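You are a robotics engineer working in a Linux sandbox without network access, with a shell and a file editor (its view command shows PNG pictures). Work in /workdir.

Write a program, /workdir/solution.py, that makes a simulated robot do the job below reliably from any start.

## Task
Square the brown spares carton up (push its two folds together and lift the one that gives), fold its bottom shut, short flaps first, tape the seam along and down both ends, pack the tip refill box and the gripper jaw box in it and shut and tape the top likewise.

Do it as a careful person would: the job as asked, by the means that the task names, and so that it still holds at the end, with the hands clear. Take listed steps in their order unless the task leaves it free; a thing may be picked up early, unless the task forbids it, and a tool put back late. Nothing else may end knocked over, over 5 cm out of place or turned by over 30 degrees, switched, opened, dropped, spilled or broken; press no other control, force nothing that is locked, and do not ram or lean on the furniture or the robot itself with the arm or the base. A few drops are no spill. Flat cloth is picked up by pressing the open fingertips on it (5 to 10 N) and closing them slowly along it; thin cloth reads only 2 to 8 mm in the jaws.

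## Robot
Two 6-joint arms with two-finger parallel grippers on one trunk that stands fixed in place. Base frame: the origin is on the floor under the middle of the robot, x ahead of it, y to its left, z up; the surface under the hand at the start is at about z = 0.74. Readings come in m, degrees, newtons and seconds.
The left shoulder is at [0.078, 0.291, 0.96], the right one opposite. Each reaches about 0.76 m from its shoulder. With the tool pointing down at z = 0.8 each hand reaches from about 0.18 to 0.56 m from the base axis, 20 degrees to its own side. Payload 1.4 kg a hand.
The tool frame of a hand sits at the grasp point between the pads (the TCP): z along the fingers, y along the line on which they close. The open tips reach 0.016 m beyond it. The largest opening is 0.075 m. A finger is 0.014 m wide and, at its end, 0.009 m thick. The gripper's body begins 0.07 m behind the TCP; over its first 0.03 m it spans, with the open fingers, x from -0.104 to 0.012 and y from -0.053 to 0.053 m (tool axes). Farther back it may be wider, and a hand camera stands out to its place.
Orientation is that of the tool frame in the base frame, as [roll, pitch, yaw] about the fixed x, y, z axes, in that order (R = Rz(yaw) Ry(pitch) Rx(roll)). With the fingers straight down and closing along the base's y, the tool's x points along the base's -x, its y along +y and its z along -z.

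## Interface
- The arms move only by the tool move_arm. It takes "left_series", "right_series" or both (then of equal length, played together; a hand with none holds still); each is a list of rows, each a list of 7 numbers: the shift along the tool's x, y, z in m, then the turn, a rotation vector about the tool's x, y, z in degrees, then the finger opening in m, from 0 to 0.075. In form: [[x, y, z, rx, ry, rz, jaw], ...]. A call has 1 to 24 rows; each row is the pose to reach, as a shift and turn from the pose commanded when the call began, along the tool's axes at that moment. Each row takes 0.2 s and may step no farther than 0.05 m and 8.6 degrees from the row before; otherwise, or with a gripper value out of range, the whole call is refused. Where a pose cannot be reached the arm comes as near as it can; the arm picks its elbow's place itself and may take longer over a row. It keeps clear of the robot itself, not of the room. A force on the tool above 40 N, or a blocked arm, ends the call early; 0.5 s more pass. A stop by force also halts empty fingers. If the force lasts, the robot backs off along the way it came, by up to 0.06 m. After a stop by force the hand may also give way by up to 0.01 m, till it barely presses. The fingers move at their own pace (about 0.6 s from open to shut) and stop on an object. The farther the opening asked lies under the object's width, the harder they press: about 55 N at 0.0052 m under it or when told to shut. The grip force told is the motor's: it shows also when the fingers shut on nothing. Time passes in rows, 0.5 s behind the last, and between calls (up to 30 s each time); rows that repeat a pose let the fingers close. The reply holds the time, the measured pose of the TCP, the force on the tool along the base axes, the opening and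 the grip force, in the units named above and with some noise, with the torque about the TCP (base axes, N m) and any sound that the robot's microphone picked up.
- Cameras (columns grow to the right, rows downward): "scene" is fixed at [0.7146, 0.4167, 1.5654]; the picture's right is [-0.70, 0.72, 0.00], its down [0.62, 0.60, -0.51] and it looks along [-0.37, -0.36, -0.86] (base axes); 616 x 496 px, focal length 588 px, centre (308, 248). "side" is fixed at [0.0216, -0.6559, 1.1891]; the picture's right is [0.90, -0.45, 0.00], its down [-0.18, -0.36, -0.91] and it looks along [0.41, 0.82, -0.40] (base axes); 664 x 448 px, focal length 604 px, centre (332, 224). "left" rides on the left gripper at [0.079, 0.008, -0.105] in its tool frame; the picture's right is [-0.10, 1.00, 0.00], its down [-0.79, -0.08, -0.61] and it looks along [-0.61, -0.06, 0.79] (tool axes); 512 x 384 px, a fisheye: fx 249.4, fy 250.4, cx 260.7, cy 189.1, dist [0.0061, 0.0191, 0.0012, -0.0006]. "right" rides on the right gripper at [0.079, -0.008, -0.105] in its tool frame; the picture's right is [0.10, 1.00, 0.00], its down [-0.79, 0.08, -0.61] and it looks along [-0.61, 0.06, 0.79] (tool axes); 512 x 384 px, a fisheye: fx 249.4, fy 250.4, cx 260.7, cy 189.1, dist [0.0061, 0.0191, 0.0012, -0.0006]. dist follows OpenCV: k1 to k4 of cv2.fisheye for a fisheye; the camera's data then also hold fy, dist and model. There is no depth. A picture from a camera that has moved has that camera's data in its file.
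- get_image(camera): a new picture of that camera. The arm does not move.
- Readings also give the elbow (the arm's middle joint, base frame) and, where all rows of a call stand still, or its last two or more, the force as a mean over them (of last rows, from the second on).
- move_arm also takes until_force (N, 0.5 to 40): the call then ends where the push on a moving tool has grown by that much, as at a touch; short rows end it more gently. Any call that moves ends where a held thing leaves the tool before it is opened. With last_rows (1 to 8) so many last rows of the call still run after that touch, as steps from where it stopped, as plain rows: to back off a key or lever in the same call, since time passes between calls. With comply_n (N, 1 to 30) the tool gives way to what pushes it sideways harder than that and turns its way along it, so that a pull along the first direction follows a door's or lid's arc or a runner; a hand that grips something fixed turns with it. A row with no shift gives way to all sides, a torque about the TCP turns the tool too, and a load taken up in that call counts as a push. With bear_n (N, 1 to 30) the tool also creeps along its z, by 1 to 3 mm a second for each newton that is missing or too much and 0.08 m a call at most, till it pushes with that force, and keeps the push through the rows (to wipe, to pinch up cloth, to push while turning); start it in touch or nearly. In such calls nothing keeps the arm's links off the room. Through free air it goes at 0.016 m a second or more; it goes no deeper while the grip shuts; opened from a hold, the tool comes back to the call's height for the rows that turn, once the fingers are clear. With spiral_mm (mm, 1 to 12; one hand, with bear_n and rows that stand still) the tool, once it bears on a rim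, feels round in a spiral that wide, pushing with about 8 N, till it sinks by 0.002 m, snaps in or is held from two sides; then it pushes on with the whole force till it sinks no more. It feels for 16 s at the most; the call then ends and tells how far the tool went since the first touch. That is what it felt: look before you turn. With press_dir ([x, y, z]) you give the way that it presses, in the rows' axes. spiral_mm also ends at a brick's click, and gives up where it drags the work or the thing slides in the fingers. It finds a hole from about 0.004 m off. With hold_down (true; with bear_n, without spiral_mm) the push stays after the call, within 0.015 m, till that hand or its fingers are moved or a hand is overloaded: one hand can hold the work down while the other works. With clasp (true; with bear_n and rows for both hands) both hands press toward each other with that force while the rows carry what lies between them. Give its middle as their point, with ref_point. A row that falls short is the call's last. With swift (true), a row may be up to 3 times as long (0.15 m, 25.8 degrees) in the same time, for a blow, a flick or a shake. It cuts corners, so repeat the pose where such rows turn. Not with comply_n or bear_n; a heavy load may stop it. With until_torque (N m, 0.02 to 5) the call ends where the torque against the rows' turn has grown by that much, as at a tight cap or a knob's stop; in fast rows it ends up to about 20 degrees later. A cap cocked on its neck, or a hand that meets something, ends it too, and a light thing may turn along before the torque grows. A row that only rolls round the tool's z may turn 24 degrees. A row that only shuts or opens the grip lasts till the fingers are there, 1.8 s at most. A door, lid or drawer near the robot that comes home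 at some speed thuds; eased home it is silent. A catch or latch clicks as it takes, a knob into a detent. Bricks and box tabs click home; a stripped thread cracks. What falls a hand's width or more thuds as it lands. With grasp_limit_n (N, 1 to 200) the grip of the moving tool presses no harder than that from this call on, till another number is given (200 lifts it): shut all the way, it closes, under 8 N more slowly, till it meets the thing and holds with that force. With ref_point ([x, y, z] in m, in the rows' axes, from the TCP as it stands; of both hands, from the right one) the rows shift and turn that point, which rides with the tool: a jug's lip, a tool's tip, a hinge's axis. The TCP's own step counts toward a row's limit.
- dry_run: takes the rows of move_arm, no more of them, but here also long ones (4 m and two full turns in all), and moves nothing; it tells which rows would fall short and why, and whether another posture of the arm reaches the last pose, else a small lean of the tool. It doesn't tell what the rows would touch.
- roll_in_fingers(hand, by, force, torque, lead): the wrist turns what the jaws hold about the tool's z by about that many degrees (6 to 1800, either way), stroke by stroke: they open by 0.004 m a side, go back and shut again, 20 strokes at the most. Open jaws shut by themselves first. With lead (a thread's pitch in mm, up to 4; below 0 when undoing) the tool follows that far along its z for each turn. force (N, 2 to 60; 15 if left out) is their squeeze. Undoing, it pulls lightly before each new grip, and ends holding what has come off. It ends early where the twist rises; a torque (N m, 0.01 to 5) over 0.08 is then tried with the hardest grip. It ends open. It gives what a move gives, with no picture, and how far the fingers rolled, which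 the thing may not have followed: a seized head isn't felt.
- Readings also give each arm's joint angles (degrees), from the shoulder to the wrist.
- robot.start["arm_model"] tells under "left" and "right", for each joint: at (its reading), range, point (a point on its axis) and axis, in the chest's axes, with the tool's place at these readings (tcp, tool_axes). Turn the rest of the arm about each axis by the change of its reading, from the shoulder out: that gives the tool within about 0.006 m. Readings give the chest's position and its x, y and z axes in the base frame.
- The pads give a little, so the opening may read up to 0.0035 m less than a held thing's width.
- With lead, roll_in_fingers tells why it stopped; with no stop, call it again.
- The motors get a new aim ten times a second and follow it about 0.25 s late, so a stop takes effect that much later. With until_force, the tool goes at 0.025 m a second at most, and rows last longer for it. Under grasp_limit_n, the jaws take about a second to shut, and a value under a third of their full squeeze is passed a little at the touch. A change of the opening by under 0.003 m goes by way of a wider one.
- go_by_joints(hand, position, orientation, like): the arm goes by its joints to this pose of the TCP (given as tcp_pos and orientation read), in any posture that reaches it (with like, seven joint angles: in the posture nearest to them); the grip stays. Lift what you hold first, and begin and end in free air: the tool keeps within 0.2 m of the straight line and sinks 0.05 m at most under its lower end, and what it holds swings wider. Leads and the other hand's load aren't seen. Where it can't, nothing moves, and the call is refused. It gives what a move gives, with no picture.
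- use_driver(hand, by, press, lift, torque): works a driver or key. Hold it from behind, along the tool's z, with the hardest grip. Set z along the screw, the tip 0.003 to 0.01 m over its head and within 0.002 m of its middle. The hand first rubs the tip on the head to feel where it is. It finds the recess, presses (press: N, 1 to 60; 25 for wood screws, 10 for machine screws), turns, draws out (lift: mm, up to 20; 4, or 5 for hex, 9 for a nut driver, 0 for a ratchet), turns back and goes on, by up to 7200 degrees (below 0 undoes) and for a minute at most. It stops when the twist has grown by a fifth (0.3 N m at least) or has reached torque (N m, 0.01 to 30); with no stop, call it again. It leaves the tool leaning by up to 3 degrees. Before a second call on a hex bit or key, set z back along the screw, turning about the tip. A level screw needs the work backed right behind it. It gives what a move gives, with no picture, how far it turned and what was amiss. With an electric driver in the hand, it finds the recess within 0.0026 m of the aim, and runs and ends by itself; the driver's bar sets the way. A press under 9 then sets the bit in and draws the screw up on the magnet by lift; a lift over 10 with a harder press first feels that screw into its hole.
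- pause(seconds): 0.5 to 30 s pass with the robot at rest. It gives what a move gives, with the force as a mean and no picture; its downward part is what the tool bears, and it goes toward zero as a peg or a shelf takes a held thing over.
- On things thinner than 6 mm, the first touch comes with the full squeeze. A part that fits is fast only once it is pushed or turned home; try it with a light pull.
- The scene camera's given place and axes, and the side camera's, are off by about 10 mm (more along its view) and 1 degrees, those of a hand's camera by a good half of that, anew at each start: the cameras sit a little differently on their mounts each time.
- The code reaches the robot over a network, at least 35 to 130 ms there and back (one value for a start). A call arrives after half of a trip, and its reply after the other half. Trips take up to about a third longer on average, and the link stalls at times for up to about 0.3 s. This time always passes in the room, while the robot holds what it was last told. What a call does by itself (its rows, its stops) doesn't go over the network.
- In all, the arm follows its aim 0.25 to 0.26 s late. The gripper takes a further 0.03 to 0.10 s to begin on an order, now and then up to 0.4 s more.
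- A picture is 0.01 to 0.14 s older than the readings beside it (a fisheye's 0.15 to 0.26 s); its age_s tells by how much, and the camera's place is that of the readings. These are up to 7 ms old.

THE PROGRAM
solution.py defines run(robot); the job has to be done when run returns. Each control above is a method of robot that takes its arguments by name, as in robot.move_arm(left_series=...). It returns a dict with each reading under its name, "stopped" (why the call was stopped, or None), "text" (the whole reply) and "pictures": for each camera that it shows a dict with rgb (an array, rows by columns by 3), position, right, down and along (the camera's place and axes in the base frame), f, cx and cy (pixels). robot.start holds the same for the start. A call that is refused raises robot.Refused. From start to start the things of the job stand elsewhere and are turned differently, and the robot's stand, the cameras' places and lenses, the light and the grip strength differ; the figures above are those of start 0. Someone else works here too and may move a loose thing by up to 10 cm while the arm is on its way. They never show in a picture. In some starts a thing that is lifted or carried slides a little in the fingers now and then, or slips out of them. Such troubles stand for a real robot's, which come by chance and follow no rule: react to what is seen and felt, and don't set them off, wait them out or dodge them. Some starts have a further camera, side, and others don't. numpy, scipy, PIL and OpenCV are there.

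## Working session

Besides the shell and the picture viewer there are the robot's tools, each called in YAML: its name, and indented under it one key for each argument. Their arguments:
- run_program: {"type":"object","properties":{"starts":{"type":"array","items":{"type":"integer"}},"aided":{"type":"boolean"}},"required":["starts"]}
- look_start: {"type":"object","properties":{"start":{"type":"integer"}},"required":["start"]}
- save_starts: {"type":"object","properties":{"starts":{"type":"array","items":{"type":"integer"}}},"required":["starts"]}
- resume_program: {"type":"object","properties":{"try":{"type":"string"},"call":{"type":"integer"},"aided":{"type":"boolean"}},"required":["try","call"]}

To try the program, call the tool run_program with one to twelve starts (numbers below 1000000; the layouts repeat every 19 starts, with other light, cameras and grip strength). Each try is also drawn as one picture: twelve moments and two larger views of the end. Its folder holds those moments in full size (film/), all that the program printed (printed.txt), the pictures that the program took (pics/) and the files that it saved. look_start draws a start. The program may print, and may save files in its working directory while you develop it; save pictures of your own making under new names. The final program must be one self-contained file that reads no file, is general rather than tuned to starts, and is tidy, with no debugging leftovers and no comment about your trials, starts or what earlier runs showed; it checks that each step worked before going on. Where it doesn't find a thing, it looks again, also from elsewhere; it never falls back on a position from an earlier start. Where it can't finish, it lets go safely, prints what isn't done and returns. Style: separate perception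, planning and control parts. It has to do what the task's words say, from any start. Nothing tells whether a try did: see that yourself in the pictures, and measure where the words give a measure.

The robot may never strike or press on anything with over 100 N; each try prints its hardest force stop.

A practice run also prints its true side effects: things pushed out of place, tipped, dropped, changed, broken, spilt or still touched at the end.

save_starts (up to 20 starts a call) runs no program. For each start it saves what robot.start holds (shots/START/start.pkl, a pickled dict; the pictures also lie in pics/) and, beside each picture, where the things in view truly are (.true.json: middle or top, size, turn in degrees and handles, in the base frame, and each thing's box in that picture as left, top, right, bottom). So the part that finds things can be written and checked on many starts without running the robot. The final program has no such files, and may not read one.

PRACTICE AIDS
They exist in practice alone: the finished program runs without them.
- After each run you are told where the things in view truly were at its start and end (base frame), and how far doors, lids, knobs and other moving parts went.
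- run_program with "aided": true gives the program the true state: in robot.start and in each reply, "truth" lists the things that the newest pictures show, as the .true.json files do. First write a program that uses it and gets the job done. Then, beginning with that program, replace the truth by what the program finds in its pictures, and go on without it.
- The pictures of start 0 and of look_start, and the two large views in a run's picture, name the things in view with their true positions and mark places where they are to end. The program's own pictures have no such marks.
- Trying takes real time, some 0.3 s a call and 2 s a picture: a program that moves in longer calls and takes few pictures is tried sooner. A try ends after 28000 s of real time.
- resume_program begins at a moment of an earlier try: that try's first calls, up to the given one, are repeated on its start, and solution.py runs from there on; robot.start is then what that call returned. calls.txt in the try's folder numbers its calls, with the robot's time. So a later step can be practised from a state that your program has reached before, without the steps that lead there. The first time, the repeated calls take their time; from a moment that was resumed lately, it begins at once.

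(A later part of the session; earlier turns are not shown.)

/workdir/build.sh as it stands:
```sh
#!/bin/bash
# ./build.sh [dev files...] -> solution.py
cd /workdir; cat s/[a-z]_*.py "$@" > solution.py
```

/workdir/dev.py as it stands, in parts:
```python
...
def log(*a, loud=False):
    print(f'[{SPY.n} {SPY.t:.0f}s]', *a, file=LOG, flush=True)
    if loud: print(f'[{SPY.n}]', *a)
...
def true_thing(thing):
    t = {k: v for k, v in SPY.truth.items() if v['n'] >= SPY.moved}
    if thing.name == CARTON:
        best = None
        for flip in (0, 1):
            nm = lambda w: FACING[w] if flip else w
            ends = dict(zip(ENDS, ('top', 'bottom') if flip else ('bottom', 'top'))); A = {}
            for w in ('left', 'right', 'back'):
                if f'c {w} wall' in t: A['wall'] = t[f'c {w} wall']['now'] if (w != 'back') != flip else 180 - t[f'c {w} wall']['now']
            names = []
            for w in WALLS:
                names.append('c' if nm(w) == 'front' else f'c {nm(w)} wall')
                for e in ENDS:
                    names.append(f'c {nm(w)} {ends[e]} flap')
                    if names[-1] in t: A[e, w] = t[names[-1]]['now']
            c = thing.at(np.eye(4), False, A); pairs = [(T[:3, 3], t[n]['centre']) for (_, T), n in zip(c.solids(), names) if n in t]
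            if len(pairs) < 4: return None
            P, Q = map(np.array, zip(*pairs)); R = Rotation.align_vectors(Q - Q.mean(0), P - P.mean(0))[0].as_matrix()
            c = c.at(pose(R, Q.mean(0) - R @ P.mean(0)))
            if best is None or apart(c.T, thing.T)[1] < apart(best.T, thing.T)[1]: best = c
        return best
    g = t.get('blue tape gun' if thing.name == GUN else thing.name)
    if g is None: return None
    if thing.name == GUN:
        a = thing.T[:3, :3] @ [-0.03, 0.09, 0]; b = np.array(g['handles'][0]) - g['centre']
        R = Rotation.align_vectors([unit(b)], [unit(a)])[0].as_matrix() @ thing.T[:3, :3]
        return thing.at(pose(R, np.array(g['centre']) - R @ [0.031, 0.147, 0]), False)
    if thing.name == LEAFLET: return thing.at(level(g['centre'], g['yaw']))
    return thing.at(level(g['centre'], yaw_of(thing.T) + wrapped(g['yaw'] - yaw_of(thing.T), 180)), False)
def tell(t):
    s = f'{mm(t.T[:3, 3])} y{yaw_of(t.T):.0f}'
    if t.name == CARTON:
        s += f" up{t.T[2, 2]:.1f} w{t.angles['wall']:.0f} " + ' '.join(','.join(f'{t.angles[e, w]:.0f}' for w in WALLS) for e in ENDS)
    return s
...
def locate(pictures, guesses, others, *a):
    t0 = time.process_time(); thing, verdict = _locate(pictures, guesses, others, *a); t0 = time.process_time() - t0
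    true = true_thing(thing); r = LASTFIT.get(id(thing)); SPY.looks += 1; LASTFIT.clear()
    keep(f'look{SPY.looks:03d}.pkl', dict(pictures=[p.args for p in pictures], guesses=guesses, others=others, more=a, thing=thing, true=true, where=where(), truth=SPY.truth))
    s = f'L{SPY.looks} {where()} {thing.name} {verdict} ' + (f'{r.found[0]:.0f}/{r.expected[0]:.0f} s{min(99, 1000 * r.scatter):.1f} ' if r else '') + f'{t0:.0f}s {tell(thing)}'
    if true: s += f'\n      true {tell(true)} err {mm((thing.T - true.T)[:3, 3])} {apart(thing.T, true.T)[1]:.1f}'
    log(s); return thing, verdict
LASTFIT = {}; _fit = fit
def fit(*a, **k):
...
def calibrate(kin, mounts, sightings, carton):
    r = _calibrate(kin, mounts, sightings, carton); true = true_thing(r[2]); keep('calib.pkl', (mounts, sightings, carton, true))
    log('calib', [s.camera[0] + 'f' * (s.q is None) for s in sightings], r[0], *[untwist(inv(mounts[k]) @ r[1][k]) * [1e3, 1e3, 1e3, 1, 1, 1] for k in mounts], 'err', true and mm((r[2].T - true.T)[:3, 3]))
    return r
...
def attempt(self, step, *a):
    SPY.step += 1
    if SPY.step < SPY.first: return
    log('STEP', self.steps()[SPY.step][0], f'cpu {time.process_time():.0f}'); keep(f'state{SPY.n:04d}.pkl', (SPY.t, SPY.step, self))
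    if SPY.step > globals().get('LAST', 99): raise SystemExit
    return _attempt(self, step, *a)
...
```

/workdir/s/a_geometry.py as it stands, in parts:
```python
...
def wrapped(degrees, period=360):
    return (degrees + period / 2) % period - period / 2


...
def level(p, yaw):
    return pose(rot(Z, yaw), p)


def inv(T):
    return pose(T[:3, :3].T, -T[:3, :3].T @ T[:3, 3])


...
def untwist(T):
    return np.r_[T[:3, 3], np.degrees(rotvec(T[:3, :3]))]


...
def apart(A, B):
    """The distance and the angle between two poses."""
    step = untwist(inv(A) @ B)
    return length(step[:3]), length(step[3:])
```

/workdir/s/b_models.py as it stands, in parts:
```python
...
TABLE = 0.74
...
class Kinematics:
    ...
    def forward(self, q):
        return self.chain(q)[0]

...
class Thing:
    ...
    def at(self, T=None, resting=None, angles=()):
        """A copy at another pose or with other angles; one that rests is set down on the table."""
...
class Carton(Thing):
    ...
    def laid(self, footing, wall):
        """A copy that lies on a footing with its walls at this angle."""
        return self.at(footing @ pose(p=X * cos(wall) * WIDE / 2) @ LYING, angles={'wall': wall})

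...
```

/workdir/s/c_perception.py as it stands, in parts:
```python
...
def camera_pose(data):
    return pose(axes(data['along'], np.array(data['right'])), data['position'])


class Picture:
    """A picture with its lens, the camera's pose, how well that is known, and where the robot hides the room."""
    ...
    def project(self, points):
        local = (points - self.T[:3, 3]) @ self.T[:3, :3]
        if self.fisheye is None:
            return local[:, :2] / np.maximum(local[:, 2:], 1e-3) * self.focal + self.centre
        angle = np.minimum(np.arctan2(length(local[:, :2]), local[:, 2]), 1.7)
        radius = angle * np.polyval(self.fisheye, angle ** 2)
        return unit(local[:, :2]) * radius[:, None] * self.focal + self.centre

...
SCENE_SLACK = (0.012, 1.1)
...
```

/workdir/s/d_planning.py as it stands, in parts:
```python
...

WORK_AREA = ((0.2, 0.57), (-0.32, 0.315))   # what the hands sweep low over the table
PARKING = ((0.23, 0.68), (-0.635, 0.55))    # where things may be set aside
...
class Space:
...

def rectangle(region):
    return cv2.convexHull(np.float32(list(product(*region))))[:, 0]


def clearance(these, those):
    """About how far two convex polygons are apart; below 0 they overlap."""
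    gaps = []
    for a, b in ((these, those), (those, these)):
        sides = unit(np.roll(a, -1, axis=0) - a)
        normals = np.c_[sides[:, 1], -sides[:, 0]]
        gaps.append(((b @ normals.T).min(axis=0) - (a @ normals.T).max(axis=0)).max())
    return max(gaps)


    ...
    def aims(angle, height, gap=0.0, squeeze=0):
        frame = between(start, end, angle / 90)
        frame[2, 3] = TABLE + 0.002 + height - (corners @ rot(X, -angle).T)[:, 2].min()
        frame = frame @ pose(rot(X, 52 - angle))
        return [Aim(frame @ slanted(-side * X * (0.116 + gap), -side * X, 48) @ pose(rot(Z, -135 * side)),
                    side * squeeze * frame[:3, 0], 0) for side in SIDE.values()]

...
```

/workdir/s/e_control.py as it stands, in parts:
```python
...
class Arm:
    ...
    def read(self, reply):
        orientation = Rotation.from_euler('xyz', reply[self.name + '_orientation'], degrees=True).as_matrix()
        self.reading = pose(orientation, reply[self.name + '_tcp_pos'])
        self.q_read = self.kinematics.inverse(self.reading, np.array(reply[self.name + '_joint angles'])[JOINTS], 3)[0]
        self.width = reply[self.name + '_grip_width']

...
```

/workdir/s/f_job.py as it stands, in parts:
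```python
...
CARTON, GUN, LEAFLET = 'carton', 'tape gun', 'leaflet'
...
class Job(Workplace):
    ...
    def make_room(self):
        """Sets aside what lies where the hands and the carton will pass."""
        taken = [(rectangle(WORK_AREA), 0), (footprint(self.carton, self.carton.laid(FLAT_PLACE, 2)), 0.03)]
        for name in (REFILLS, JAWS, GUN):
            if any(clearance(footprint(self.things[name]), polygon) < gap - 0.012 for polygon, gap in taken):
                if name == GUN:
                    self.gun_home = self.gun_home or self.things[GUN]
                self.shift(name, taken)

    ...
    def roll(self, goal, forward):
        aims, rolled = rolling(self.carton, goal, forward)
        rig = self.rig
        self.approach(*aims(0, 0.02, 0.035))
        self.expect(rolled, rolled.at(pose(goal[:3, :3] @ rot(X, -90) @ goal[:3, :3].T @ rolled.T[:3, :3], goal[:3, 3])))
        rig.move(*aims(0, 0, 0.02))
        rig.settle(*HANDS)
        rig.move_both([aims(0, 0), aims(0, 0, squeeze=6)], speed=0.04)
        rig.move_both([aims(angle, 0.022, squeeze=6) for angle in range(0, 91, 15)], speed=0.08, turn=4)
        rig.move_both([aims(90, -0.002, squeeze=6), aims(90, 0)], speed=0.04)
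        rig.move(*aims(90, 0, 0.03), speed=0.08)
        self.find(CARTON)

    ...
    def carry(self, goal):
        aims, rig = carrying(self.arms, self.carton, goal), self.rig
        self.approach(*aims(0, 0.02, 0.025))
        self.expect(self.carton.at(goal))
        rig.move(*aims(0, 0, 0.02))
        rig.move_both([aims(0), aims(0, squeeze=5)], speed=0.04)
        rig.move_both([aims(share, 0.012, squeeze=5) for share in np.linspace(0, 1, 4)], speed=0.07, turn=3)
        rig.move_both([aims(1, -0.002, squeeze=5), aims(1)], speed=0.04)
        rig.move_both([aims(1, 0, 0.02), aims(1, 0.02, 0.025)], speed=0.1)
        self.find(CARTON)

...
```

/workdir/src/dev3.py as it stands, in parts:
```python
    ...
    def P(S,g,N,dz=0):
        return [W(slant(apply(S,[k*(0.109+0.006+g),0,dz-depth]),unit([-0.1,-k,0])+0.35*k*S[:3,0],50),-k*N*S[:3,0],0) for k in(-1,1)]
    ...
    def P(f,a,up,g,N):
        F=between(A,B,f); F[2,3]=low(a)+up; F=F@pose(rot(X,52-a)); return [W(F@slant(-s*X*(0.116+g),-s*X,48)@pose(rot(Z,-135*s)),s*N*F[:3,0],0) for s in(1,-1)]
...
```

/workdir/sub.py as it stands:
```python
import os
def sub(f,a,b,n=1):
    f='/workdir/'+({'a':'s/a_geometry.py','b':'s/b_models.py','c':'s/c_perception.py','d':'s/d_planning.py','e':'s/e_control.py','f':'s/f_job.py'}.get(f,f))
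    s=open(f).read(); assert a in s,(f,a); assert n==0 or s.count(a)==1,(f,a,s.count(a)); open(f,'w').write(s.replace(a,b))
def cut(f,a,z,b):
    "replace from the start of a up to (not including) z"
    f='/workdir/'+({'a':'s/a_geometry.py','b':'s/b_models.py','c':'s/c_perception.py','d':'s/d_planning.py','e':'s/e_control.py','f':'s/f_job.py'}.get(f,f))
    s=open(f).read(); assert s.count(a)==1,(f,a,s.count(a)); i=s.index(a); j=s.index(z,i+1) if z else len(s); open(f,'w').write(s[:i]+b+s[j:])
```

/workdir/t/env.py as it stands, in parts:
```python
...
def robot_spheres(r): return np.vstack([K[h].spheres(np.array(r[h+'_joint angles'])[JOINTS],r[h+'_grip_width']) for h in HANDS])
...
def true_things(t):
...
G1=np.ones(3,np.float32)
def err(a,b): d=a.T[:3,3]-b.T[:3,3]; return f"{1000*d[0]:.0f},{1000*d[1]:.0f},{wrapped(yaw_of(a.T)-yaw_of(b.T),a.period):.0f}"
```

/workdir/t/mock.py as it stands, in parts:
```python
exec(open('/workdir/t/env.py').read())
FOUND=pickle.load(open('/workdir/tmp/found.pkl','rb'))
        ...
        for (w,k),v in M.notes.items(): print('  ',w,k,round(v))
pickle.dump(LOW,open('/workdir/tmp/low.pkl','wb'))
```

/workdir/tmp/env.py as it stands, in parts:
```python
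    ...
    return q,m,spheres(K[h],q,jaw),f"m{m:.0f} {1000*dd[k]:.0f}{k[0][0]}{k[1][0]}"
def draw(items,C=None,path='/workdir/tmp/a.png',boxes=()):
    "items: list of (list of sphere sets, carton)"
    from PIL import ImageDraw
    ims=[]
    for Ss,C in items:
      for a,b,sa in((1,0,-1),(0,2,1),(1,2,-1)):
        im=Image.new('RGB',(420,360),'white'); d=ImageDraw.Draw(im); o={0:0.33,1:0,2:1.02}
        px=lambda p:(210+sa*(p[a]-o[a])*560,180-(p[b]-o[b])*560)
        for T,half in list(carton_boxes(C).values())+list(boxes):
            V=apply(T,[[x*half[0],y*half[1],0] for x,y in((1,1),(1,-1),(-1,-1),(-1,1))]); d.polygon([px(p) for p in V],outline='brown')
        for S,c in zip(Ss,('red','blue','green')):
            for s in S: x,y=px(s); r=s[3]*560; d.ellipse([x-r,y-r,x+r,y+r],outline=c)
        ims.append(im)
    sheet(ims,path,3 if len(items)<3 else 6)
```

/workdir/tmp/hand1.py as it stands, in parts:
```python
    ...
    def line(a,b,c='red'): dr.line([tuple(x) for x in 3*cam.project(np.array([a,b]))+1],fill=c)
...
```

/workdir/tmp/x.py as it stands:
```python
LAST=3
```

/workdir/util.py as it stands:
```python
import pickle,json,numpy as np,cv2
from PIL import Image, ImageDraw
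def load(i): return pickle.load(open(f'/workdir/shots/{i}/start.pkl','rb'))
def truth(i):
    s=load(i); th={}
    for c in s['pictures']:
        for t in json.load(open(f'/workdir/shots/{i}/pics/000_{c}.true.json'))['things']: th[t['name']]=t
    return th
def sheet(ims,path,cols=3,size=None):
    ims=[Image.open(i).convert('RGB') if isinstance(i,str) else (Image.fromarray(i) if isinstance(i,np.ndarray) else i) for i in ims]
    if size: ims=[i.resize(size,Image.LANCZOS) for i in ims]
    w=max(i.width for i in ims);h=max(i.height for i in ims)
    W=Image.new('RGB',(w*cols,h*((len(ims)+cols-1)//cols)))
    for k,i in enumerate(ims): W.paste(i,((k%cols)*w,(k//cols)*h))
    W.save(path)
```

```bash
cd /workdir; cat > lg.sh <<'E'
#!/bin/bash
# lg.sh RUNGLOB [all]  : looks and events; with 'all' also the moves
for d in /workdir/runs/$1*; do echo "== $d"; if [ "$2" = all ]; then cat $d/log.txt; else grep -v '^\[[0-9]* [0-9]*s\]    ' $d/log.txt; fi; done | cut -c1-${W:-210}
E
chmod +x lg.sh; ./lg.sh 048
```

```text
== /workdir/runs/048_start1
[0 0s] STEP find the carton cpu 1
[3 0s] L1 find:1450<calibrate:1471 carton seen 382/390 s9.9 2s [434  13 746] y-106 up0.0 w2 0,0,0,0 0,0,0,0
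      true [421 -25 752] y47 up-0.0 w2 0,-0,0,0 0,-0,0,0 err [13 37 -6] 102.6
[8 10s] L2 find:1450<calibrate:1472 carton seen 394/397 s9.9 0s [432  11 746] y-106 up0.0 w2 0,0,0,0 0,0,0,0
      true [436  20 746] y74 up0.0 w2 0,-0,0,0 0,-0,0,0 err [-4 -9  0] 168.1
[52 101s] L3 find:1450<calibrate:1481 carton seen 397/400 s9.9 0s [433  12 746] y-106 up0.0 w2 0,0,0,0 0,0,0,0
      true [436  20 746] y74 up0.0 w2 0,-0,0,0 0,-0,0,0 err [-3 -8  0] 168.1
[53 101s] calib ['l', 'l', 'l', 'l', 'l', 'l', 'l', 'l', 'l', 'lf', 'r', 'r', 'r', 'r', 'r', 'r', 'r', 'r', 'r', 'rf', 'sf'] {'left': array([ 2.4, -0.1,  0.3, -1.4,  2.7, -1.2]), 'right': array([-0.6,  0.6, -0.
[53 101s] STEP find the other things cpu 18
[63 124s] L4 find:1450<survey:1503 leaflet seen 586/599 s1.5 6s [745 103 741] y-90
      true [739 114 741] y-89 err [  6 -11   0] 0.8
[63 124s] L5 find:1450<survey:1503 tape gun seen 406/446 s2.2 6s [ 342 -487  769] y-0
      true [ 349 -476  769] y0 err [ -7 -11   0] 0.4
[63 124s] L6 find:1450<survey:1503 tip refill box seen 243/248 s2.0 4s [523 339 761] y-0
      true [516 347 761] y1 err [ 7 -8  0] 1.3
[63 124s] L7 find:1450<survey:1503 gripper jaw box seen 142/222 s2.6 3s [ 573 -254  758] y46
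      true [ 578 -242  758] y48 err [ -5 -12   0] 1.5
[63 124s] STEP square the carton up cpu 38
[66 151s] L8 confirm:1460<pick:1520<shift:1566 gripper jaw box seen 69/85 s2.7 0s [ 576 -258  758] y-133
      true [ 578 -242  758] y-132 err [ -2 -16   0] 0.8
[80 170s] L9 find:1450<put:1548<shift:1567 gripper jaw box seen 68/84 s3.0 0s [ 606 -336  758] y-131
      true [ 605 -322  758] y-130 err [  1 -14   0] 1.2
[83 180s] END 180s cpu 44
```

```bash
cd /workdir && export OMP_NUM_THREADS=1 OPENBLAS_NUM_THREADS=1; grep calib\  runs/048_start1/log.txt | cut -c120-; W=170 ./lg.sh 048 all | grep '^\[[0-9]* [0-9]*s\]    ' | tail -32; cat >> t/env.py <<'E'
class Loader(pickle.Unpickler):
    def persistent_load(s,n): return globals().get(n)
def ld(run,name): return Loader(open(glob.glob(f'/workdir/runs/{run}*/{name}.pkl')[0],'rb')).load()
def look(run,n):
    D=ld(run,f'look{n:03d}'); D['P']=[Picture(*a) for a in D['pictures']]; return D
def mm(v): return np.round(1000*np.asarray(v)).astype(int)
E
python3 - <<'E'
exec(open('/workdir/t/env.py').read())
mounts,S,C,true=ld('048','calib'); C0=true_things(truth(1))['carton']
off,cams,c=calibrate(K,mounts,S,C); print(off,err(c,C0))
for s in S:
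    T=cams[s.camera]
    if s.q is not None: T=inv(c.T)@K[s.camera].forward(s.q+off[s.camera])@T
    elif s.camera=='scene': T=inv(c.T)@T
    sc=np.sqrt(np.diag(np.linalg.inv(s.information+np.diag(np.repeat([0.1,20.],3)**-2))))
    print(s.camera,untwist(inv(s.T)@T)*[1e3,1e3,1e3,1,1,1],sc*[1e3,1e3,1e3,1,1,1],s.q)
E
```

```text
'sf'] {'left': array([ 2.4, -0.1,  0.3, -1.4,  2.7, -1.2]), 'right': array([-0.6,  0.6, -0.2,  1.9,  2.4,  0.1])} [ -6.7   3.5 -15.5  -0.    0.6   0.9] [-0.2  6.6 -9.8 -0.1 -0.3  0.3] [-0.7  0.2  9.5  0.1  0.5  0. ] err [-1 -8  0]
[29 56s]    calibrate:1474 l e[-2 -1  0] w75 F[-1 -1 -2]
[30 61s]    calibrate:1477 r e[2 1 1] w75 F[-1 -2  0]
[32 65s]    calibrate:1477 r e[ 0  1 -1] w75 F[2 1 0]
[34 69s]    calibrate:1477 r e[ 1 -2  1] w75 F[2 0 1]
[36 74s]    calibrate:1477 r e[-4  0  1] w75 F[-2 -2 -1]
[38 78s]    calibrate:1477 r e[ 0  0 -3] w75 F[1 3 0]
[40 81s]    calibrate:1477 r e[ 2  0 -1] w75 F[1 2 1]
[42 85s]    calibrate:1477 r e[-4  1  0] w75 F[1 2 1]
[44 89s]    calibrate:1477 r e[-1 -1  1] w75 F[-2 -1  0]
[46 93s]    calibrate:1477 r e[-1 -1 -4] w75 F[0 2 1]
[48 96s]    view:1439<find:1449<calibrate:1481 l e[-2  2 -4] w75 F[-2  0 -1]
[49 101s]    view:1439<find:1449<calibrate:1481 r e[-2 -2 -2] w75 F[-3 -2 -1]
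[54 109s]    view:1439<survey:1497 l e[-2  1  0] w75 F[ 1  0 -2]
[55 113s]    view:1439<survey:1497 r e[-3  1  0] w75 F[1 0 1]
[59 119s]    view:1439<survey:1497 l e[-2  3 -3] w75 F[ 2 -1  0]
[60 124s]    view:1439<survey:1497 r e[ 0 -1  2] w75 F[2 0 1]
[64 151s]    pick:1519<shift:1566<make_room:1636 r e[-4  0  0] w75 F[-4  0  0]
[67 154s]    pick:1522<shift:1566<make_room:1636 r e[-2  3  2] w75 F[0 1 0]
[68 155s]    pick:1523<shift:1566<make_room:1636 r e[ 2 -1  0] w75 F[2 0 1]
[69 156s]    pick:1523<shift:1566<make_room:1636 r e[-3 -3 -2] w75 F[-4  0  0]
[70 157s]    pick:1523<shift:1566<make_room:1636 r e[-3  1  0] w75 F[-3  0  1]
[71 160s]    pick:1524<shift:1566<make_room:1636 r e[-3  1  1] w50 F[0 0 2]
[72 162s]    pick:1528<shift:1566<make_room:1636 r e[-2  2 -7] w50 F[-1  0 -1]
[73 163s]    put:1541<shift:1567<make_room:1636 r e[-1 -3  0] w50 F[-4  0 -2]
[74 164s]    put:1542<shift:1567<make_room:1636 r e[-1 -2  0] w50 F[ 0  0 -1]
[75 166s]    put:1544<shift:1567<make_room:1636 r e[ 0 -2  2] w50 F[ 0 -1  0]
[76 166s]    release:1534<put:1546<shift:1567 r e[ 1 -2  0] w50 F[0 0 4]
[77 168s]    release:1535<put:1546<shift:1567 r e[ 2 -2 -2] w75 F[1 0 1]
[78 170s]    put:1547<shift:1567<make_room:1636 r e[ 9 -2 11] w75 F[-3  2  0]
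[81 173s]    back_off:1579<let_go:1987 l e[ 1 -1  1] w75 F[0 1 0] r e[2 2 5] w75 F[1 0 0]
[82 176s]    withdraw:1625<let_go:1994 l e[ 2  1 -3] w75 F[-1 -1 -1]
[83 180s]    withdraw:1625<let_go:1994 r e[ 1 -3  2] w75 F[ 1 -1  0]
{'left': array([ 2.4, -0.1,  0.3, -1.5,  2.7, -1.2]), 'right': array([-0.6,  0.6, -0.2,  1.8,  2.4,  0.1])} -1,-9,-1
left [ 0.8 -3.1  0.3 -0.7  0.2  0.7] [3.3 2.6 1.6 0.4 0.5 0.2] [ 45.   44.4  55.6  77.3  97.2 -44.9]
left [-5.1 -2.1 -1.7 -0.5  0.9 -0.4] [2.  1.8 0.7 0.2 0.3 0.1] [ 60.3  11.1 101.1  53.  116.3 -64.9]
left [ 4.1 -1.5 -2.   0.7 -0.2  0.1] [1.2 1.4 0.4 0.2 0.1 0.1] [ 34.3  -9.5 133.   22.5  85.1 -18.7]
left [ 1.9  1.6 -1.  -0.4 -0.2 -0.6] [1.4 1.5 1.  0.2 0.2 0.1] [ 76.7  35.8  87.5  64.4 137.   15.2]
left [ 1.4  1.  -0.7  0.1  0.1  0.1] [1.  0.9 0.3 0.1 0.1 0.1] [ 53.6  15.4 108.4  36.7 113.2  63.8]
left [ 0.8 -2.   2.2 -0.4 -0.6  0.5] [1.9 1.7 0.5 0.2 0.3 0.1] [26.7 28.8 77.  66.3 77.9 72.3]
left [ 5.2 -1.9  1.8 -0.3 -0.3  0.6] [3.8 2.1 1.1 0.3 0.6 0.2] [ 18.9  17.1 115.4  28.   66.8  95.7]
left [-3.6 -2.7 -2.4  0.2  0.9 -0. ] [1.3 3.1 1.2 0.4 0.2 0.1] [ 49.6 -24.5 162.   -5.2 104.2 103.8]
left [-6.   0.3 -0.7 -0.2  1.1 -1. ] [1.5 0.8 0.4 0.1 0.2 0.1] [ 56.8  -2.  149.6  -7.5 114.1 -93.8]
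left [ 0.6 -0.4  0.7  0.1 -0.3  0. ] [2.6 0.6 0.5 0.3 0.8 0.5] None
right [ 1.3  0.   0.4 -0.3 -0.5  0.3] [1.3 1.2 0.4 0.2 0.2 0.1] [ 51.9  24.  101.   38.2 103.5 -99.4]
right [-2.4 -0.1  0.9  0.2  0.2 -0.1] [1.3 0.5 0.4 0.1 0.1 0.3] [ 29.1   7.9 125.5  14.9  71.8 -50.3]
right [ 1.   1.8 -1.  -0.1 -0.6  0.2] [0.9 2.  0.9 0.3 0.1 0.2] [  53.8  -14.7  150.     2.7  107.4 -102.1]
right [-2.7 -2.9  1.1 -0.2  0.2 -0.5] [1.9 1.3 0.3 0.2 0.3 0.2] [ 37.2  49.7  50.3  76.6  81.4 -56.8]
right [-0.6 -1.4 -1.9 -0.1  0.4 -0.1] [1.  1.1 0.3 0.2 0.2 0.1] [ 51.1  36.9  76.3  56.  107.7  10.4]
right [-0.3  1.2 -1.1  0.5  0.2  0. ] [0.9 0.7 0.2 0.1 0.1 0.1] [ 53.3  10.9 116.4  26.8 111.1  55.4]
right [ 4.2  2.1 -0.1 -0.1 -0.6  0.3] [1.4 0.6 0.7 0.1 0.2 0.1] [ 54.  -18.6 156.7  -3.5 106.  101.6]
right [ 0.   0.4  1.4  0.2  0.4 -0.4] [3.  1.5 0.6 0.2 0.4 0.1] [ 32.1  20.5  85.3  60.1  80.5 104.7]
right [-0.9 -2.6  1.2 -0.3 -0.8 -0. ] [0.9 0.9 0.3 0.1 0.1 0.1] [ -4.8  17.7 127.9  24.7  33.9  35.2]
right [-0.9 -0.5 -0.9 -0.   0.2  0. ] [2.1 0.4 0.4 0.2 0.7 0.5] None
scene [ 0.7 -0.1  0.2 -0.  -0.   0. ] [3.4 2.7 1.3 0.1 0.2 0.1] None
```

```bash
cd /workdir && export OMP_NUM_THREADS=1 OPENBLAS_NUM_THREADS=1; python3 - <<'E'
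exec(open('/workdir/t/env.py').read())
im=np.full((500,800,3),255,np.uint8); P=lambda x,y:(int(400-y*1000),int(620-x*1000))
L=pickle.load(open('/workdir/tmp/low.pkl','rb'))
for top,col in((0.812,(200,200,255)),(0.795,(255,120,120))):
  for n,S in L:
    for s in S[S[:,2]-S[:,3]<top]: cv2.circle(im,P(*s[:2]),int(1000*s[3]),col,-1)
for v in np.arange(-0.4,0.7,0.05): cv2.line(im,P(v,-1),P(v,1),(0,0,0) if abs(v*10-round(v*10))<.01 else (200,200,200)); cv2.line(im,P(0,v),P(1,v),(0,0,0) if abs(v*10-round(v*10))<.01 else (200,200,200)); cv2.putText(im,f'{v:.2f}',P(v,0.39),0,0.35,(0,0,0)); cv2.putText(im,f'{v:.2f}',P(0.13,v),0,0.35,(0,0,0))
ims=[im]
xs,ys=np.meshgrid(np.arange(1.1,-0.15,-0.0025),np.arange(1.0,-1.0,-0.0025),indexing='ij')
for i in(2,5,11):
    s=load(i); d=s['pictures']['scene']; p=Picture(d,camera_pose(d),SCENE_SLACK,robot_spheres(s),G1)
    o=cv2.remap(d['rgb'],p.project(np.c_[xs.ravel(),ys.ravel(),np.full(xs.size,TABLE)]).reshape(*xs.shape,2).astype(np.float32),None,1)
    for v in(-0.7,-0.6,0.6,0.7): cv2.line(o,(int((1-v)/.0025),0),(int((1-v)/.0025),500),(255,0,0))
    for v in(0.2,0.8): cv2.line(o,(0,int((1.1-v)/.0025)),(800,int((1.1-v)/.0025)),(255,0,0))
    ims.append(o)
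sheet(ims,'tmp/a.png',2)
E
```

```text
(no output)
```

View /workdir/tmp/a.png

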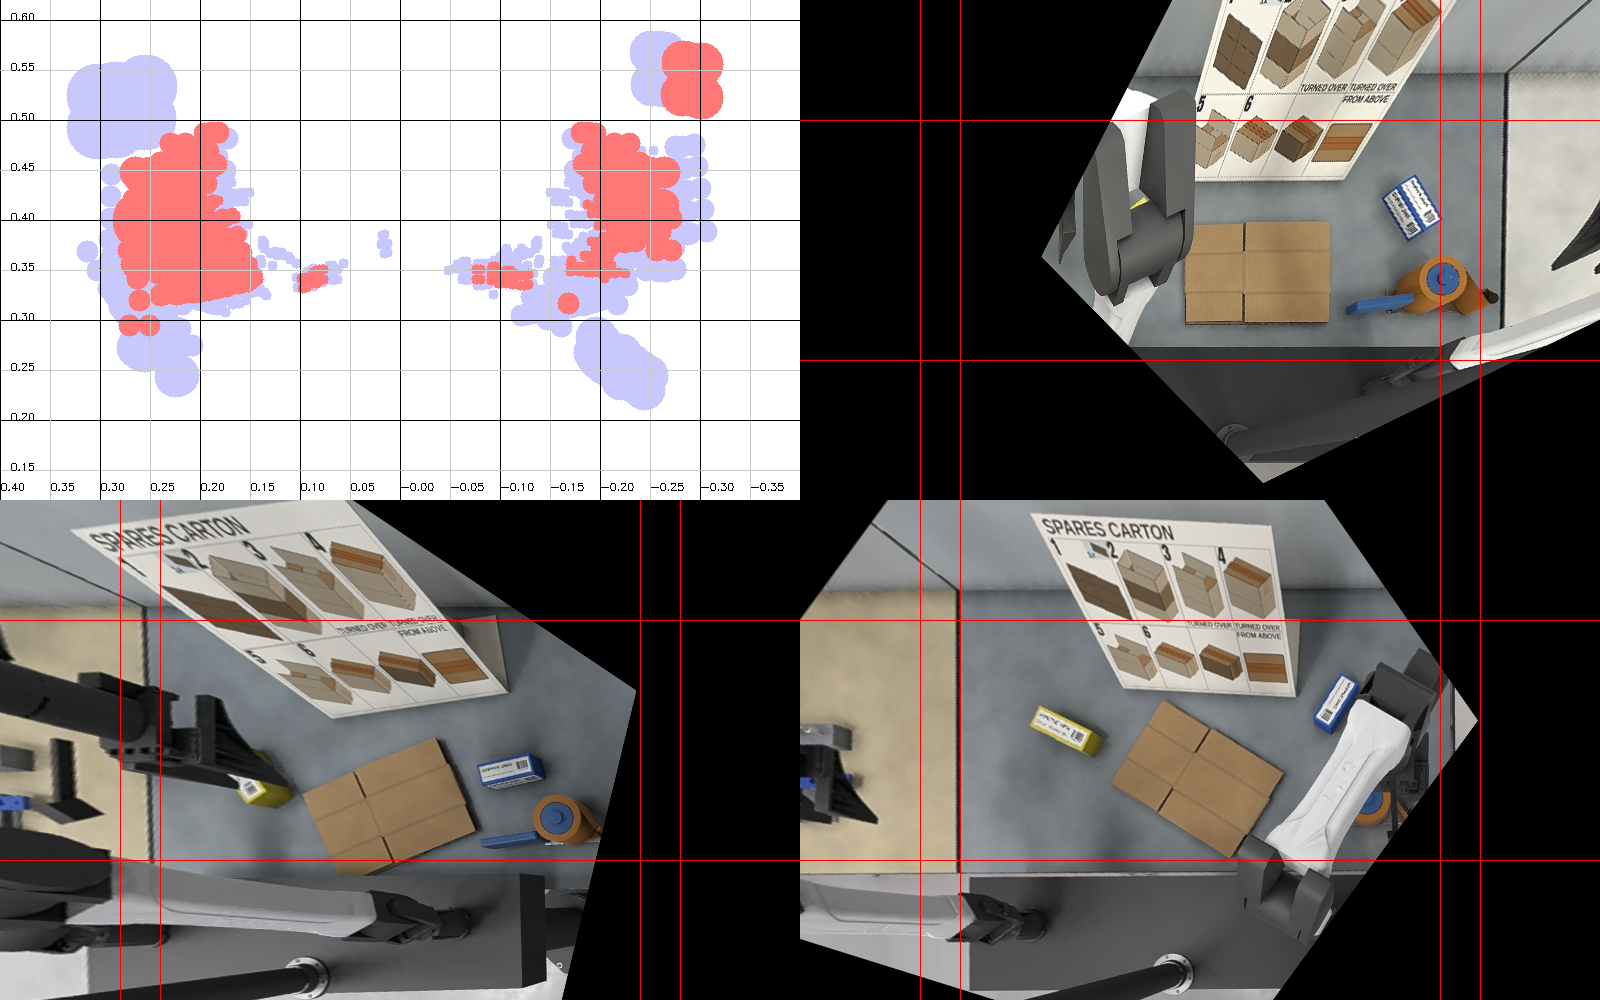

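```bash
cd /workdir && export OMP_NUM_THREADS=1 OPENBLAS_NUM_THREADS=1; python3 - <<'E'
from sub import *
cut('d',"WORK_AREA = ","UNSEEN","""WORK_AREA = np.array([(0.2, -0.28), (0.6, -0.335), (0.6, 0.325), (0.2, 0.29)])    # the hands sweep it low
PARKING = ((0.22, 0.7), (-0.65, 0.55))      # where things may be set aside
""")
cut('d',"def rectangle(","def clearance","")
sub('f',"rectangle(WORK_AREA)","WORK_AREA",0)
sub('f',"aims(0, 0.02, 0.035)","aims(0, 0.02, 0.025)")
sub('f',"aims(90, 0, 0.03)","aims(90, 0, 0.022)")
sub('dev.py',"""        best = None
        for flip""","""        best = None
        if thing.angles['wall'] < 5 and 'c' in t: return thing.laid(level(t['c']['centre'], wrapped(t['c']['yaw'] + 90, 180) - 90), 2)
        for flip""")
sub('dev.py',"""    if true: s += f'\\n      true {tell(true)} err {mm((thing.T - true.T)[:3, 3])} {apart(thing.T, true.T)[1]:.1f}'""","""    if true:
        true = true.at(getattr(SPY.job, 'bias', np.eye(4)) @ true.T, False)
        s += f' err {mm((thing.T - true.T)[:3, 3])} {apart(thing.T, true.T)[1]:.1f}' + (' true' + tell(true).split(' up')[1][4:] if thing.name == CARTON and true.angles['wall'] > 5 else '')""")
sub('dev.py',"""    log('calib', [s.camera[0] + 'f' * (s.q is None) for s in sightings], r[0],""","""    if true: SPY.job.bias = r[2].T @ inv(true.T)
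    log('calib', ''.join(s.camera[0].upper() if s.q is None else s.camera[0] for s in sightings), *r[0].values(),""")
sub('dev.py',"    SPY.step += 1\n","    SPY.step += 1; SPY.job = self\n")
sub('dev.py',"{t0:.0f}s {tell","{t0:.0f}s {tell")
E
python3 t/mock.py 1 | head -3; ./build.sh dev.py tmp/x.py
```

```text
== 1  shift gripper jaw box 20,-120,-30; shift tape gun -40,-120,0;The carton is packed, shut and taped.
   calls 430 pics 163 t 896 cpu 52 gun 0,0,0 place [0.42, -0.035]
   tape:517<close_end:401 arms -6
```

run_program:
  starts: [2,4,6,9]
  aided: true

```text
start 2: the program ran to its end; ended at 342 s after 177 calls; force stops 0; side effects: none; picture: runs/049_start2/film.png
truly, at the start (base frame, m): brown spares carton middle [0.39, -0.05, 0.742], turned -90.0 degrees; tip refill box middle [0.485, 0.206, 0.761], turned -52.0 degrees; brown spares carton inside top [0.345, -0.05, 0.813], turned -90.0 degrees; gripper jaw box middle [0.536, -0.48, 0.758], turned -148.0 degrees; blue tape gun middle [0.33, -0.479, 0.769], turned -82.0 degrees; brown spares carton right bottom flap middle [0.308, -0.225, 0.744], turned to -0.0 degrees (shut 90.0, open 0.0); brown spares carton back bottom flap middle [0.304, -0.19, 0.751], turned to 0.0 degrees (shut 90.0, open 0.0); brown spares carton right wall middle [0.39, -0.225, 0.744], turned to 2.0 degrees (shut 90.0, open 0.0); brown spares carton back wall middle [0.39, -0.19, 0.751], turned to 178.0 degrees (shut 90.0, open 0.0); plunger middle [0.51, 0.766, 0.778], turned -90.0 degrees; brown spares carton right top flap middle [0.472, -0.225, 0.744], turned to -0.0 degrees (shut 90.0, open 0.0); drive bar middle [0.335, 0.825, 0.761], turned -90.0 degrees
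truly, at the end (base frame, m): brown spares carton middle [0.298, 0.021, 0.861], turned -86.0 degrees; tip refill box middle [0.428, 0.398, 0.766], turned 0.0 degrees; brown spares carton inside top [0.37, 0.026, 0.906], turned -86.0 degrees; gripper jaw box middle [0.536, -0.48, 0.758], turned -148.0 degrees; brown spares carton left bottom flap middle [0.362, 0.112, 0.944], turned to 0.0 degrees (shut 90.0, open 0.0); brown spares carton right bottom flap middle [0.375, -0.101, 0.944], turned to 0.1 degrees (shut 90.0, open 0.0); brown spares carton front bottom flap middle [0.299, 0.021, 0.948], turned to 1.0 degrees (shut 90.0, open 0.0); brown spares carton left wall middle [0.362, 0.112, 0.861], turned to 72.8 degrees (shut 90.0, open 0.0); brown spares carton right wall middle [0.375, -0.101, 0.861], turned to 72.8 degrees (shut 90.0, open 0.0); brown spares carton back bottom flap middle [0.438, -0.011, 0.948], turned to 0.0 degrees (shut 90.0, open 0.0); brown spares carton back wall middle [0.438, -0.011, 0.861], turned to 107.2 degrees (shut 90.0, open 0.0); brown spares carton left top flap middle [0.362, 0.112, 0.779], turned to 0.0 degrees (shut 90.0, open 0.0); brown spares carton right top flap middle [0.375, -0.101, 0.779], turned to 0.0 degrees (shut 90.0, open 0.0); brown spares carton front top flap middle [0.299, 0.021, 0.775], turned to 0.9 degrees (shut 90.0, open 0.0); brown spares carton back top flap middle [0.438, -0.011, 0.775], turned to 0.3 degrees (shut 90.0, open 0.0)
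truly, parts that move: brown spares carton right bottom flap turns from 90 (shut) to 0 (open) degrees: -0 at the start, -0 to 0.1 on the way, 0.1 at the end; brown spares carton back bottom flap turns from 90 (shut) to 0 (open) degrees: 0 at the start, 0 to 0 on the way, 0 at the end; brown spares carton right wall turns from 90 (shut) to 0 (open) degrees: 2 at the start, 2 to 135 on the way, 72.8 at the end; brown spares carton back wall turns from 90 (shut) to 0 (open) degrees: 178 at the start, 45 to 178 on the way, 107.2 at the end; brown spares carton right top flap turns from 90 (shut) to 0 (open) degrees: -0 at the start, -0 to -0 on the way, 0 at the end; brown spares carton left wall turns from 90 (shut) to 0 (open) degrees: 2 at the start, 2 to 135 on the way, 72.8 at the end; brown spares carton left top flap turns from 90 (shut) to 0 (open) degrees: 0 at the start, 0 to 0 on the way, 0 at the end; brown spares carton left bottom flap turns from 90 (shut) to 0 (open) degrees: 0 at the start, 0 to 0 on the way, 0 at the end
[129] INTERRUPTED square_up:1642 the carton did not open
[177] END 341s cpu 56

start 4: the program ran to its end; ended at 531 s after 291 calls; force stops 0; side effects: none; picture: runs/049_start4/film.png
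truly, at the start (base frame, m): brown spares carton middle [0.352, 0.111, 0.742], turned -77.0 degrees; tip refill box middle [0.56, 0.33, 0.761], turned -103.0 degrees; brown spares carton inside top [0.308, 0.101, 0.813], turned -77.0 degrees; gripper jaw box middle [0.529, -0.304, 0.758], turned 68.0 degrees; blue tape gun middle [0.28, -0.279, 0.769], turned -82.0 degrees; brown spares carton right bottom flap middle [0.311, -0.078, 0.744], turned to -0.0 degrees (shut 90.0, open 0.0)
truly, at the end (base frame, m): brown spares carton middle [0.335, 0.203, 0.742], turned -83.0 degrees; tip refill box middle [0.563, 0.414, 0.761], turned -106.0 degrees; brown spares carton inside top [0.291, 0.198, 0.813], turned -83.0 degrees; gripper jaw box middle [0.537, -0.388, 0.758], turned 70.0 degrees; brown spares carton left wall middle [0.33, 0.244, 0.773], turned to 23.2 degrees (shut 90.0, open 0.0); brown spares carton left bottom flap middle [0.248, 0.234, 0.773], turned to 0.0 degrees (shut 90.0, open 0.0); brown spares carton left top flap middle [0.412, 0.254, 0.773], turned to 0.0 degrees (shut 90.0, open 0.0); brown spares carton front bottom flap middle [0.25, 0.193, 0.742], turned to 0.9 degrees (shut 90.0, open 0.0); blue tape gun middle [0.285, -0.439, 0.769], turned -84.0 degrees; brown spares carton front top flap middle [0.421, 0.213, 0.742], turned to 0.7 degrees (shut 90.0, open 0.0); brown spares carton back wall middle [0.351, 0.075, 0.801], turned to 156.8 degrees (shut 90.0, open 0.0); brown spares carton back bottom flap middle [0.265, 0.065, 0.801], turned to 0.0 degrees (shut 90.0, open 0.0); brown spares carton back top flap middle [0.436, 0.086, 0.801], turned to 0.0 degrees (shut 90.0, open 0.0); brown spares carton right wall middle [0.356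, 0.034, 0.77], turned to 23.2 degrees (shut 90.0, open 0.0); brown spares carton right bottom flap middle [0.274, 0.024, 0.77], turned to 0.1 degrees (shut 90.0, open 0.0); brown spares carton right top flap middle [0.437, 0.044, 0.769], turned to 0.1 degrees (shut 90.0, open 0.0)
truly, parts that move: brown spares carton right bottom flap turns from 90 (shut) to 0 (open) degrees: -0 at the start, -0 to 0.1 on the way, 0.1 at the end; brown spares carton left wall turns from 90 (shut) to 0 (open) degrees: 2 at the start, 2 to 82 on the way, 23.2 at the end; brown spares carton left top flap turns from 90 (shut) to 0 (open) degrees: 0 at the start, 0 to 0 on the way, 0 at the end; brown spares carton left bottom flap turns from 90 (shut) to 0 (open) degrees: 0 at the start, 0 to 0 on the way, 0 at the end; brown spares carton front top flap turns from 90 (shut) to 0 (open) degrees: 0 at the start, 0 to 0.7 on the way, 0.7 at the end; brown spares carton front bottom flap turns from 90 (shut) to 0 (open) degrees: 0 at the start, 0 to 0.9 on the way, 0.9 at the end; brown spares carton back wall turns from 90 (shut) to 0 (open) degrees: 178 at the start, 98 to 178 on the way, 156.8 at the end; brown spares carton back top flap turns from 90 (shut) to 0 (open) degrees: 0 at the start, 0 to 0 on the way, 0 at the end
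[164] INTERRUPTED square_up:1642 the carton did not open
[188] INTERRUPTED square_up:1642 the carton did not open
[213] INTERRUPTED square_up:1642 the carton did not open
[238] INTERRUPTED square_up:1642 the carton did not open
[263] INTERRUPTED square_up:1642 the carton did not open
[288] INTERRUPTED square_up:1642 the carton did not open
Gave up: the carton did not open. Not done: square the carton up; stand it on its top; fold its bottom shut and tape it; turn the carton over; pack the tip refill box; pack the gripper jaw box; fold the top shut and tape it; take the hands away.
[291] END 531s cpu 70

start 6: the program ran to its end; ended at 1215 s after 661 calls; force stops 0; side effects: none; picture: runs/049_start6/film.png
truly, at the start (base frame, m): brown spares carton middle [0.315, 0.13, 0.742], turned -102.0 degrees; tip refill box middle [0.46, 0.464, 0.761], turned -58.0 degrees; brown spares carton inside top [0.272, 0.139, 0.813], turned -102.0 degrees; gripper jaw box middle [0.447, -0.165, 0.758], turned 159.0 degrees; blue tape gun middle [0.28, -0.279, 0.769], turned -82.0 degrees; brown spares carton right top flap middle [0.361, -0.058, 0.744], turned to -0.0 degrees (shut 90.0, open 0.0); brown spares carton right wall middle [0.28, -0.041, 0.744], turned to 2.0 degrees (shut 90.0, open 0.0); brown spares carton back top flap middle [0.372, -0.024, 0.751], turned to 0.0 degrees (shut 90.0, open 0.0); brown spares carton back wall middle [0.287, -0.007, 0.751], turned to 178.0 degrees (shut 90.0, open 0.0); brown spares carton right bottom flap middle [0.199, -0.024, 0.744], turned to -0.0 degrees (shut 90.0, open 0.0); brown spares carton left bottom flap middle [0.242, 0.181, 0.748], turned to 0.0 degrees (shut 90.0, open 0.0); brown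 spares carton back bottom flap middle [0.202, 0.011, 0.751], turned to 0.0 degrees (shut 90.0, open 0.0)
truly, at the end (base frame, m): brown spares carton middle [0.387, 0.032, 0.874], turned -88.0 degrees; tip refill box middle [0.46, 0.464, 0.761], turned -58.0 degrees; brown spares carton inside top [0.432, 0.033, 0.802], turned -88.0 degrees; gripper jaw box middle [0.464, -0.353, 0.758], turned 158.0 degrees; brown spares carton right top flap middle [0.309, -0.105, 0.809], turned to 0.0 degrees (shut 90.0, open 0.0); brown spares carton left top flap middle [0.303, 0.108, 0.807], turned to 0.3 degrees (shut 90.0, open 0.0); blue tape gun middle [0.286, -0.438, 0.769], turned -83.0 degrees; brown spares carton right wall middle [0.392, -0.102, 0.809], turned to 66.7 degrees (shut 90.0, open 0.0); brown spares carton left wall middle [0.385, 0.111, 0.807], turned to 66.7 degrees (shut 90.0, open 0.0); brown spares carton front top flap middle [0.301, 0.029, 0.874], turned to 0.7 degrees (shut 90.0, open 0.0); brown spares carton right bottom flap middle [0.474, -0.099, 0.808], turned to 1.4 degrees (shut 90.0, open 0.0); brown spares carton left bottom flap middle [0.467, 0.114, 0.807], turned to -0.0 degrees (shut 90.0, open 0.0); brown spares carton front bottom flap middle [0.474, 0.035, 0.873], turned to 1.2 degrees (shut 90.0, open 0.0); brown spares carton back top flap middle [0.303, -0.026, 0.742], turned to 1.2 degrees (shut 90.0, open 0.0); brown spares carton back wall middle [0.389, -0.023, 0.742], turned to 113.3 degrees (shut 90.0, open 0.0); brown spares carton back bottom flap middle [0.476, -0.021, 0.742], turned to -0.0 degrees (shut 90.0, open 0.0)
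truly, parts that move: brown spares carton right top flap turns from 90 (shut) to 0 (open) degrees: -0 at the start, -0 to -0 on the way, 0 at the end; brown spares carton right wall turns from 90 (shut) to 0 (open) degrees: 2 at the start, 2 to 135 on the way, 66.7 at the end; brown spares carton back top flap turns from 90 (shut) to 0 (open) degrees: 0 at the start, 0 to 2 on the way, 1.2 at the end; brown spares carton back wall turns from 90 (shut) to 0 (open) degrees: 178 at the start, 45 to 178 on the way, 113.3 at the end; brown spares carton right bottom flap turns from 90 (shut) to 0 (open) degrees: -0 at the start, -0 to 7.3 on the way, 1.4 at the end; brown spares carton left bottom flap turns from 90 (shut) to 0 (open) degrees: 0 at the start, 0 to 0 on the way, -0 at the end; brown spares carton back bottom flap turns from 90 (shut) to 0 (open) degrees: 0 at the start, -0.5 to 1.5 on the way, -0 at the end; brown spares carton left wall turns from 90 (shut) to 0 (open) degrees: 2 at the start, 2 to 135 on the way, 66.7 at the end
[152] INTERRUPTED square_up:1642 the carton did not open
[202] INTERRUPTED roll:1733<stand:1724 a pose was out of reach
[252] INTERRUPTED approach:1617<roll:1730<stand:1724 a pose was out of reach
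[298] INTERRUPTED roll:1733<stand:1724 a pose was out of reach
[348] INTERRUPTED approach:1617<roll:1730<stand:1724 a pose was out of reach
[478] INTERRUPTED stand:1725 the carton does not stand
[658] INTERRUPTED stand:1725 the carton does not stand
Gave up: the carton does not stand. Not done: stand it on its top; fold its bottom shut and tape it; turn the carton over; pack the tip refill box; pack the gripper jaw box; fold the top shut and tape it; take the hands away.
[661] END 1215s cpu 204

start 9: the program ran to its end; ended at 358 s after 202 calls; force stops 0; side effects: none; picture: runs/049_start9/film.png
truly, at the start (base frame, m): brown spares carton middle [0.377, 0.124, 0.742], turned -63.0 degrees; tip refill box middle [0.427, 0.354, 0.761], turned -7.0 degrees; brown spares carton inside top [0.337, 0.103, 0.813], turned -63.0 degrees; gripper jaw box middle [0.452, -0.199, 0.758], turned 6.0 degrees; brown spares carton back bottom flap middle [0.364, -0.04, 0.751], turned to 0.0 degrees (shut 90.0, open 0.0); brown spares carton right bottom flap middle [0.384, -0.07, 0.744], turned to -0.0 degrees (shut 90.0, open 0.0); brown spares carton front bottom flap middle [0.3, 0.084, 0.742], turned to 0.0 degrees (shut 90.0, open 0.0); brown spares carton left bottom flap middle [0.287, 0.117, 0.748], turned to 0.0 degrees (shut 90.0, open 0.0); brown spares carton back wall middle [0.441, -0.001, 0.751], turned to 178.0 degrees (shut 90.0, open 0.0); brown spares carton right wall middle [0.457, -0.032, 0.744], turned to 2.0 degrees (shut 90.0, open 0.0); brown spares carton left wall middle [0.36, 0.155, 0.748], turned to 2.0 degrees (shut 90.0, open 0.0); brown spares carton back top flap middle [0.518, 0.039, 0.751], turned to 0.0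 degrees (shut 90.0, open 0.0); brown spares carton right top flap middle [0.53, 0.006, 0.744], turned to -0.0 degrees (shut 90.0, open 0.0); blue tape gun middle [0.28, -0.329, 0.769], turned -82.0 degrees; brown spares carton front top flap middle [0.453, 0.163, 0.742], turned to 0.0 degrees (shut 90.0, open 0.0); brown spares carton left top flap middle [0.434, 0.193, 0.748], turned to 0.0 degrees (shut 90.0, open 0.0)
truly, at the end (base frame, m): brown spares carton middle [0.286, 0.024, 0.861], turned -87.0 degrees; tip refill box middle [0.427, 0.372, 0.761], turned -13.0 degrees; brown spares carton inside top [0.357, 0.029, 0.906], turned -87.0 degrees; gripper jaw box middle [0.462, -0.355, 0.758], turned 3.0 degrees; brown spares carton left bottom flap middle [0.349, 0.111, 0.944], turned to 0.0 degrees (shut 90.0, open 0.0); brown spares carton right bottom flap middle [0.36, -0.102, 0.944], turned to 0.0 degrees (shut 90.0, open 0.0); brown spares carton front bottom flap middle [0.286, 0.024, 0.948], turned to 0.2 degrees (shut 90.0, open 0.0); brown spares carton left wall middle [0.349, 0.111, 0.861], turned to 69.7 degrees (shut 90.0, open 0.0); brown spares carton right wall middle [0.36, -0.102, 0.861], turned to 69.7 degrees (shut 90.0, open 0.0); brown spares carton back bottom flap middle [0.423, -0.016, 0.948], turned to 0.0 degrees (shut 90.0, open 0.0); brown spares carton back wall middle [0.423, -0.016, 0.861], turned to 110.3 degrees (shut 90.0, open 0.0); brown spares carton left top flap middle [0.349, 0.111, 0.779], turned to 0.0 degrees (shut 90.0, open 0.0); brown spares carton right top flap middle [0.36, -0.102, 0.779], turned to -0.0 degrees (shut 90.0, open 0.0); brown spares carton front top flap middle [0.286, 0.024, 0.775], turned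 to 0.2 degrees (shut 90.0, open 0.0); brown spares carton back top flap middle [0.423, -0.016, 0.775], turned to 0.2 degrees (shut 90.0, open 0.0); blue tape gun middle [0.286, -0.452, 0.769], turned -80.0 degrees
truly, parts that move: brown spares carton back bottom flap turns from 90 (shut) to 0 (open) degrees: 0 at the start, 0 to 0 on the way, 0 at the end; brown spares carton right bottom flap turns from 90 (shut) to 0 (open) degrees: -0 at the start, -0 to -0 on the way, 0 at the end; brown spares carton front bottom flap turns from 90 (shut) to 0 (open) degrees: 0 at the start, 0 to 0.2 on the way, 0.2 at the end; brown spares carton left bottom flap turns from 90 (shut) to 0 (open) degrees: 0 at the start, 0 to 0 on the way, 0 at the end; brown spares carton back wall turns from 90 (shut) to 0 (open) degrees: 178 at the start, 45 to 178 on the way, 110.3 at the end; brown spares carton right wall turns from 90 (shut) to 0 (open) degrees: 2 at the start, 2 to 135 on the way, 69.7 at the end; brown spares carton left wall turns from 90 (shut) to 0 (open) degrees: 2 at the start, 2 to 135 on the way, 69.7 at the end; brown spares carton back top flap turns from 90 (shut) to 0 (open) degrees: 0 at the start, 0 to 0.2 on the way, 0.2 at the end
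[151] INTERRUPTED square_up:1642 the carton did not open
[202] END 358s cpu 54
```

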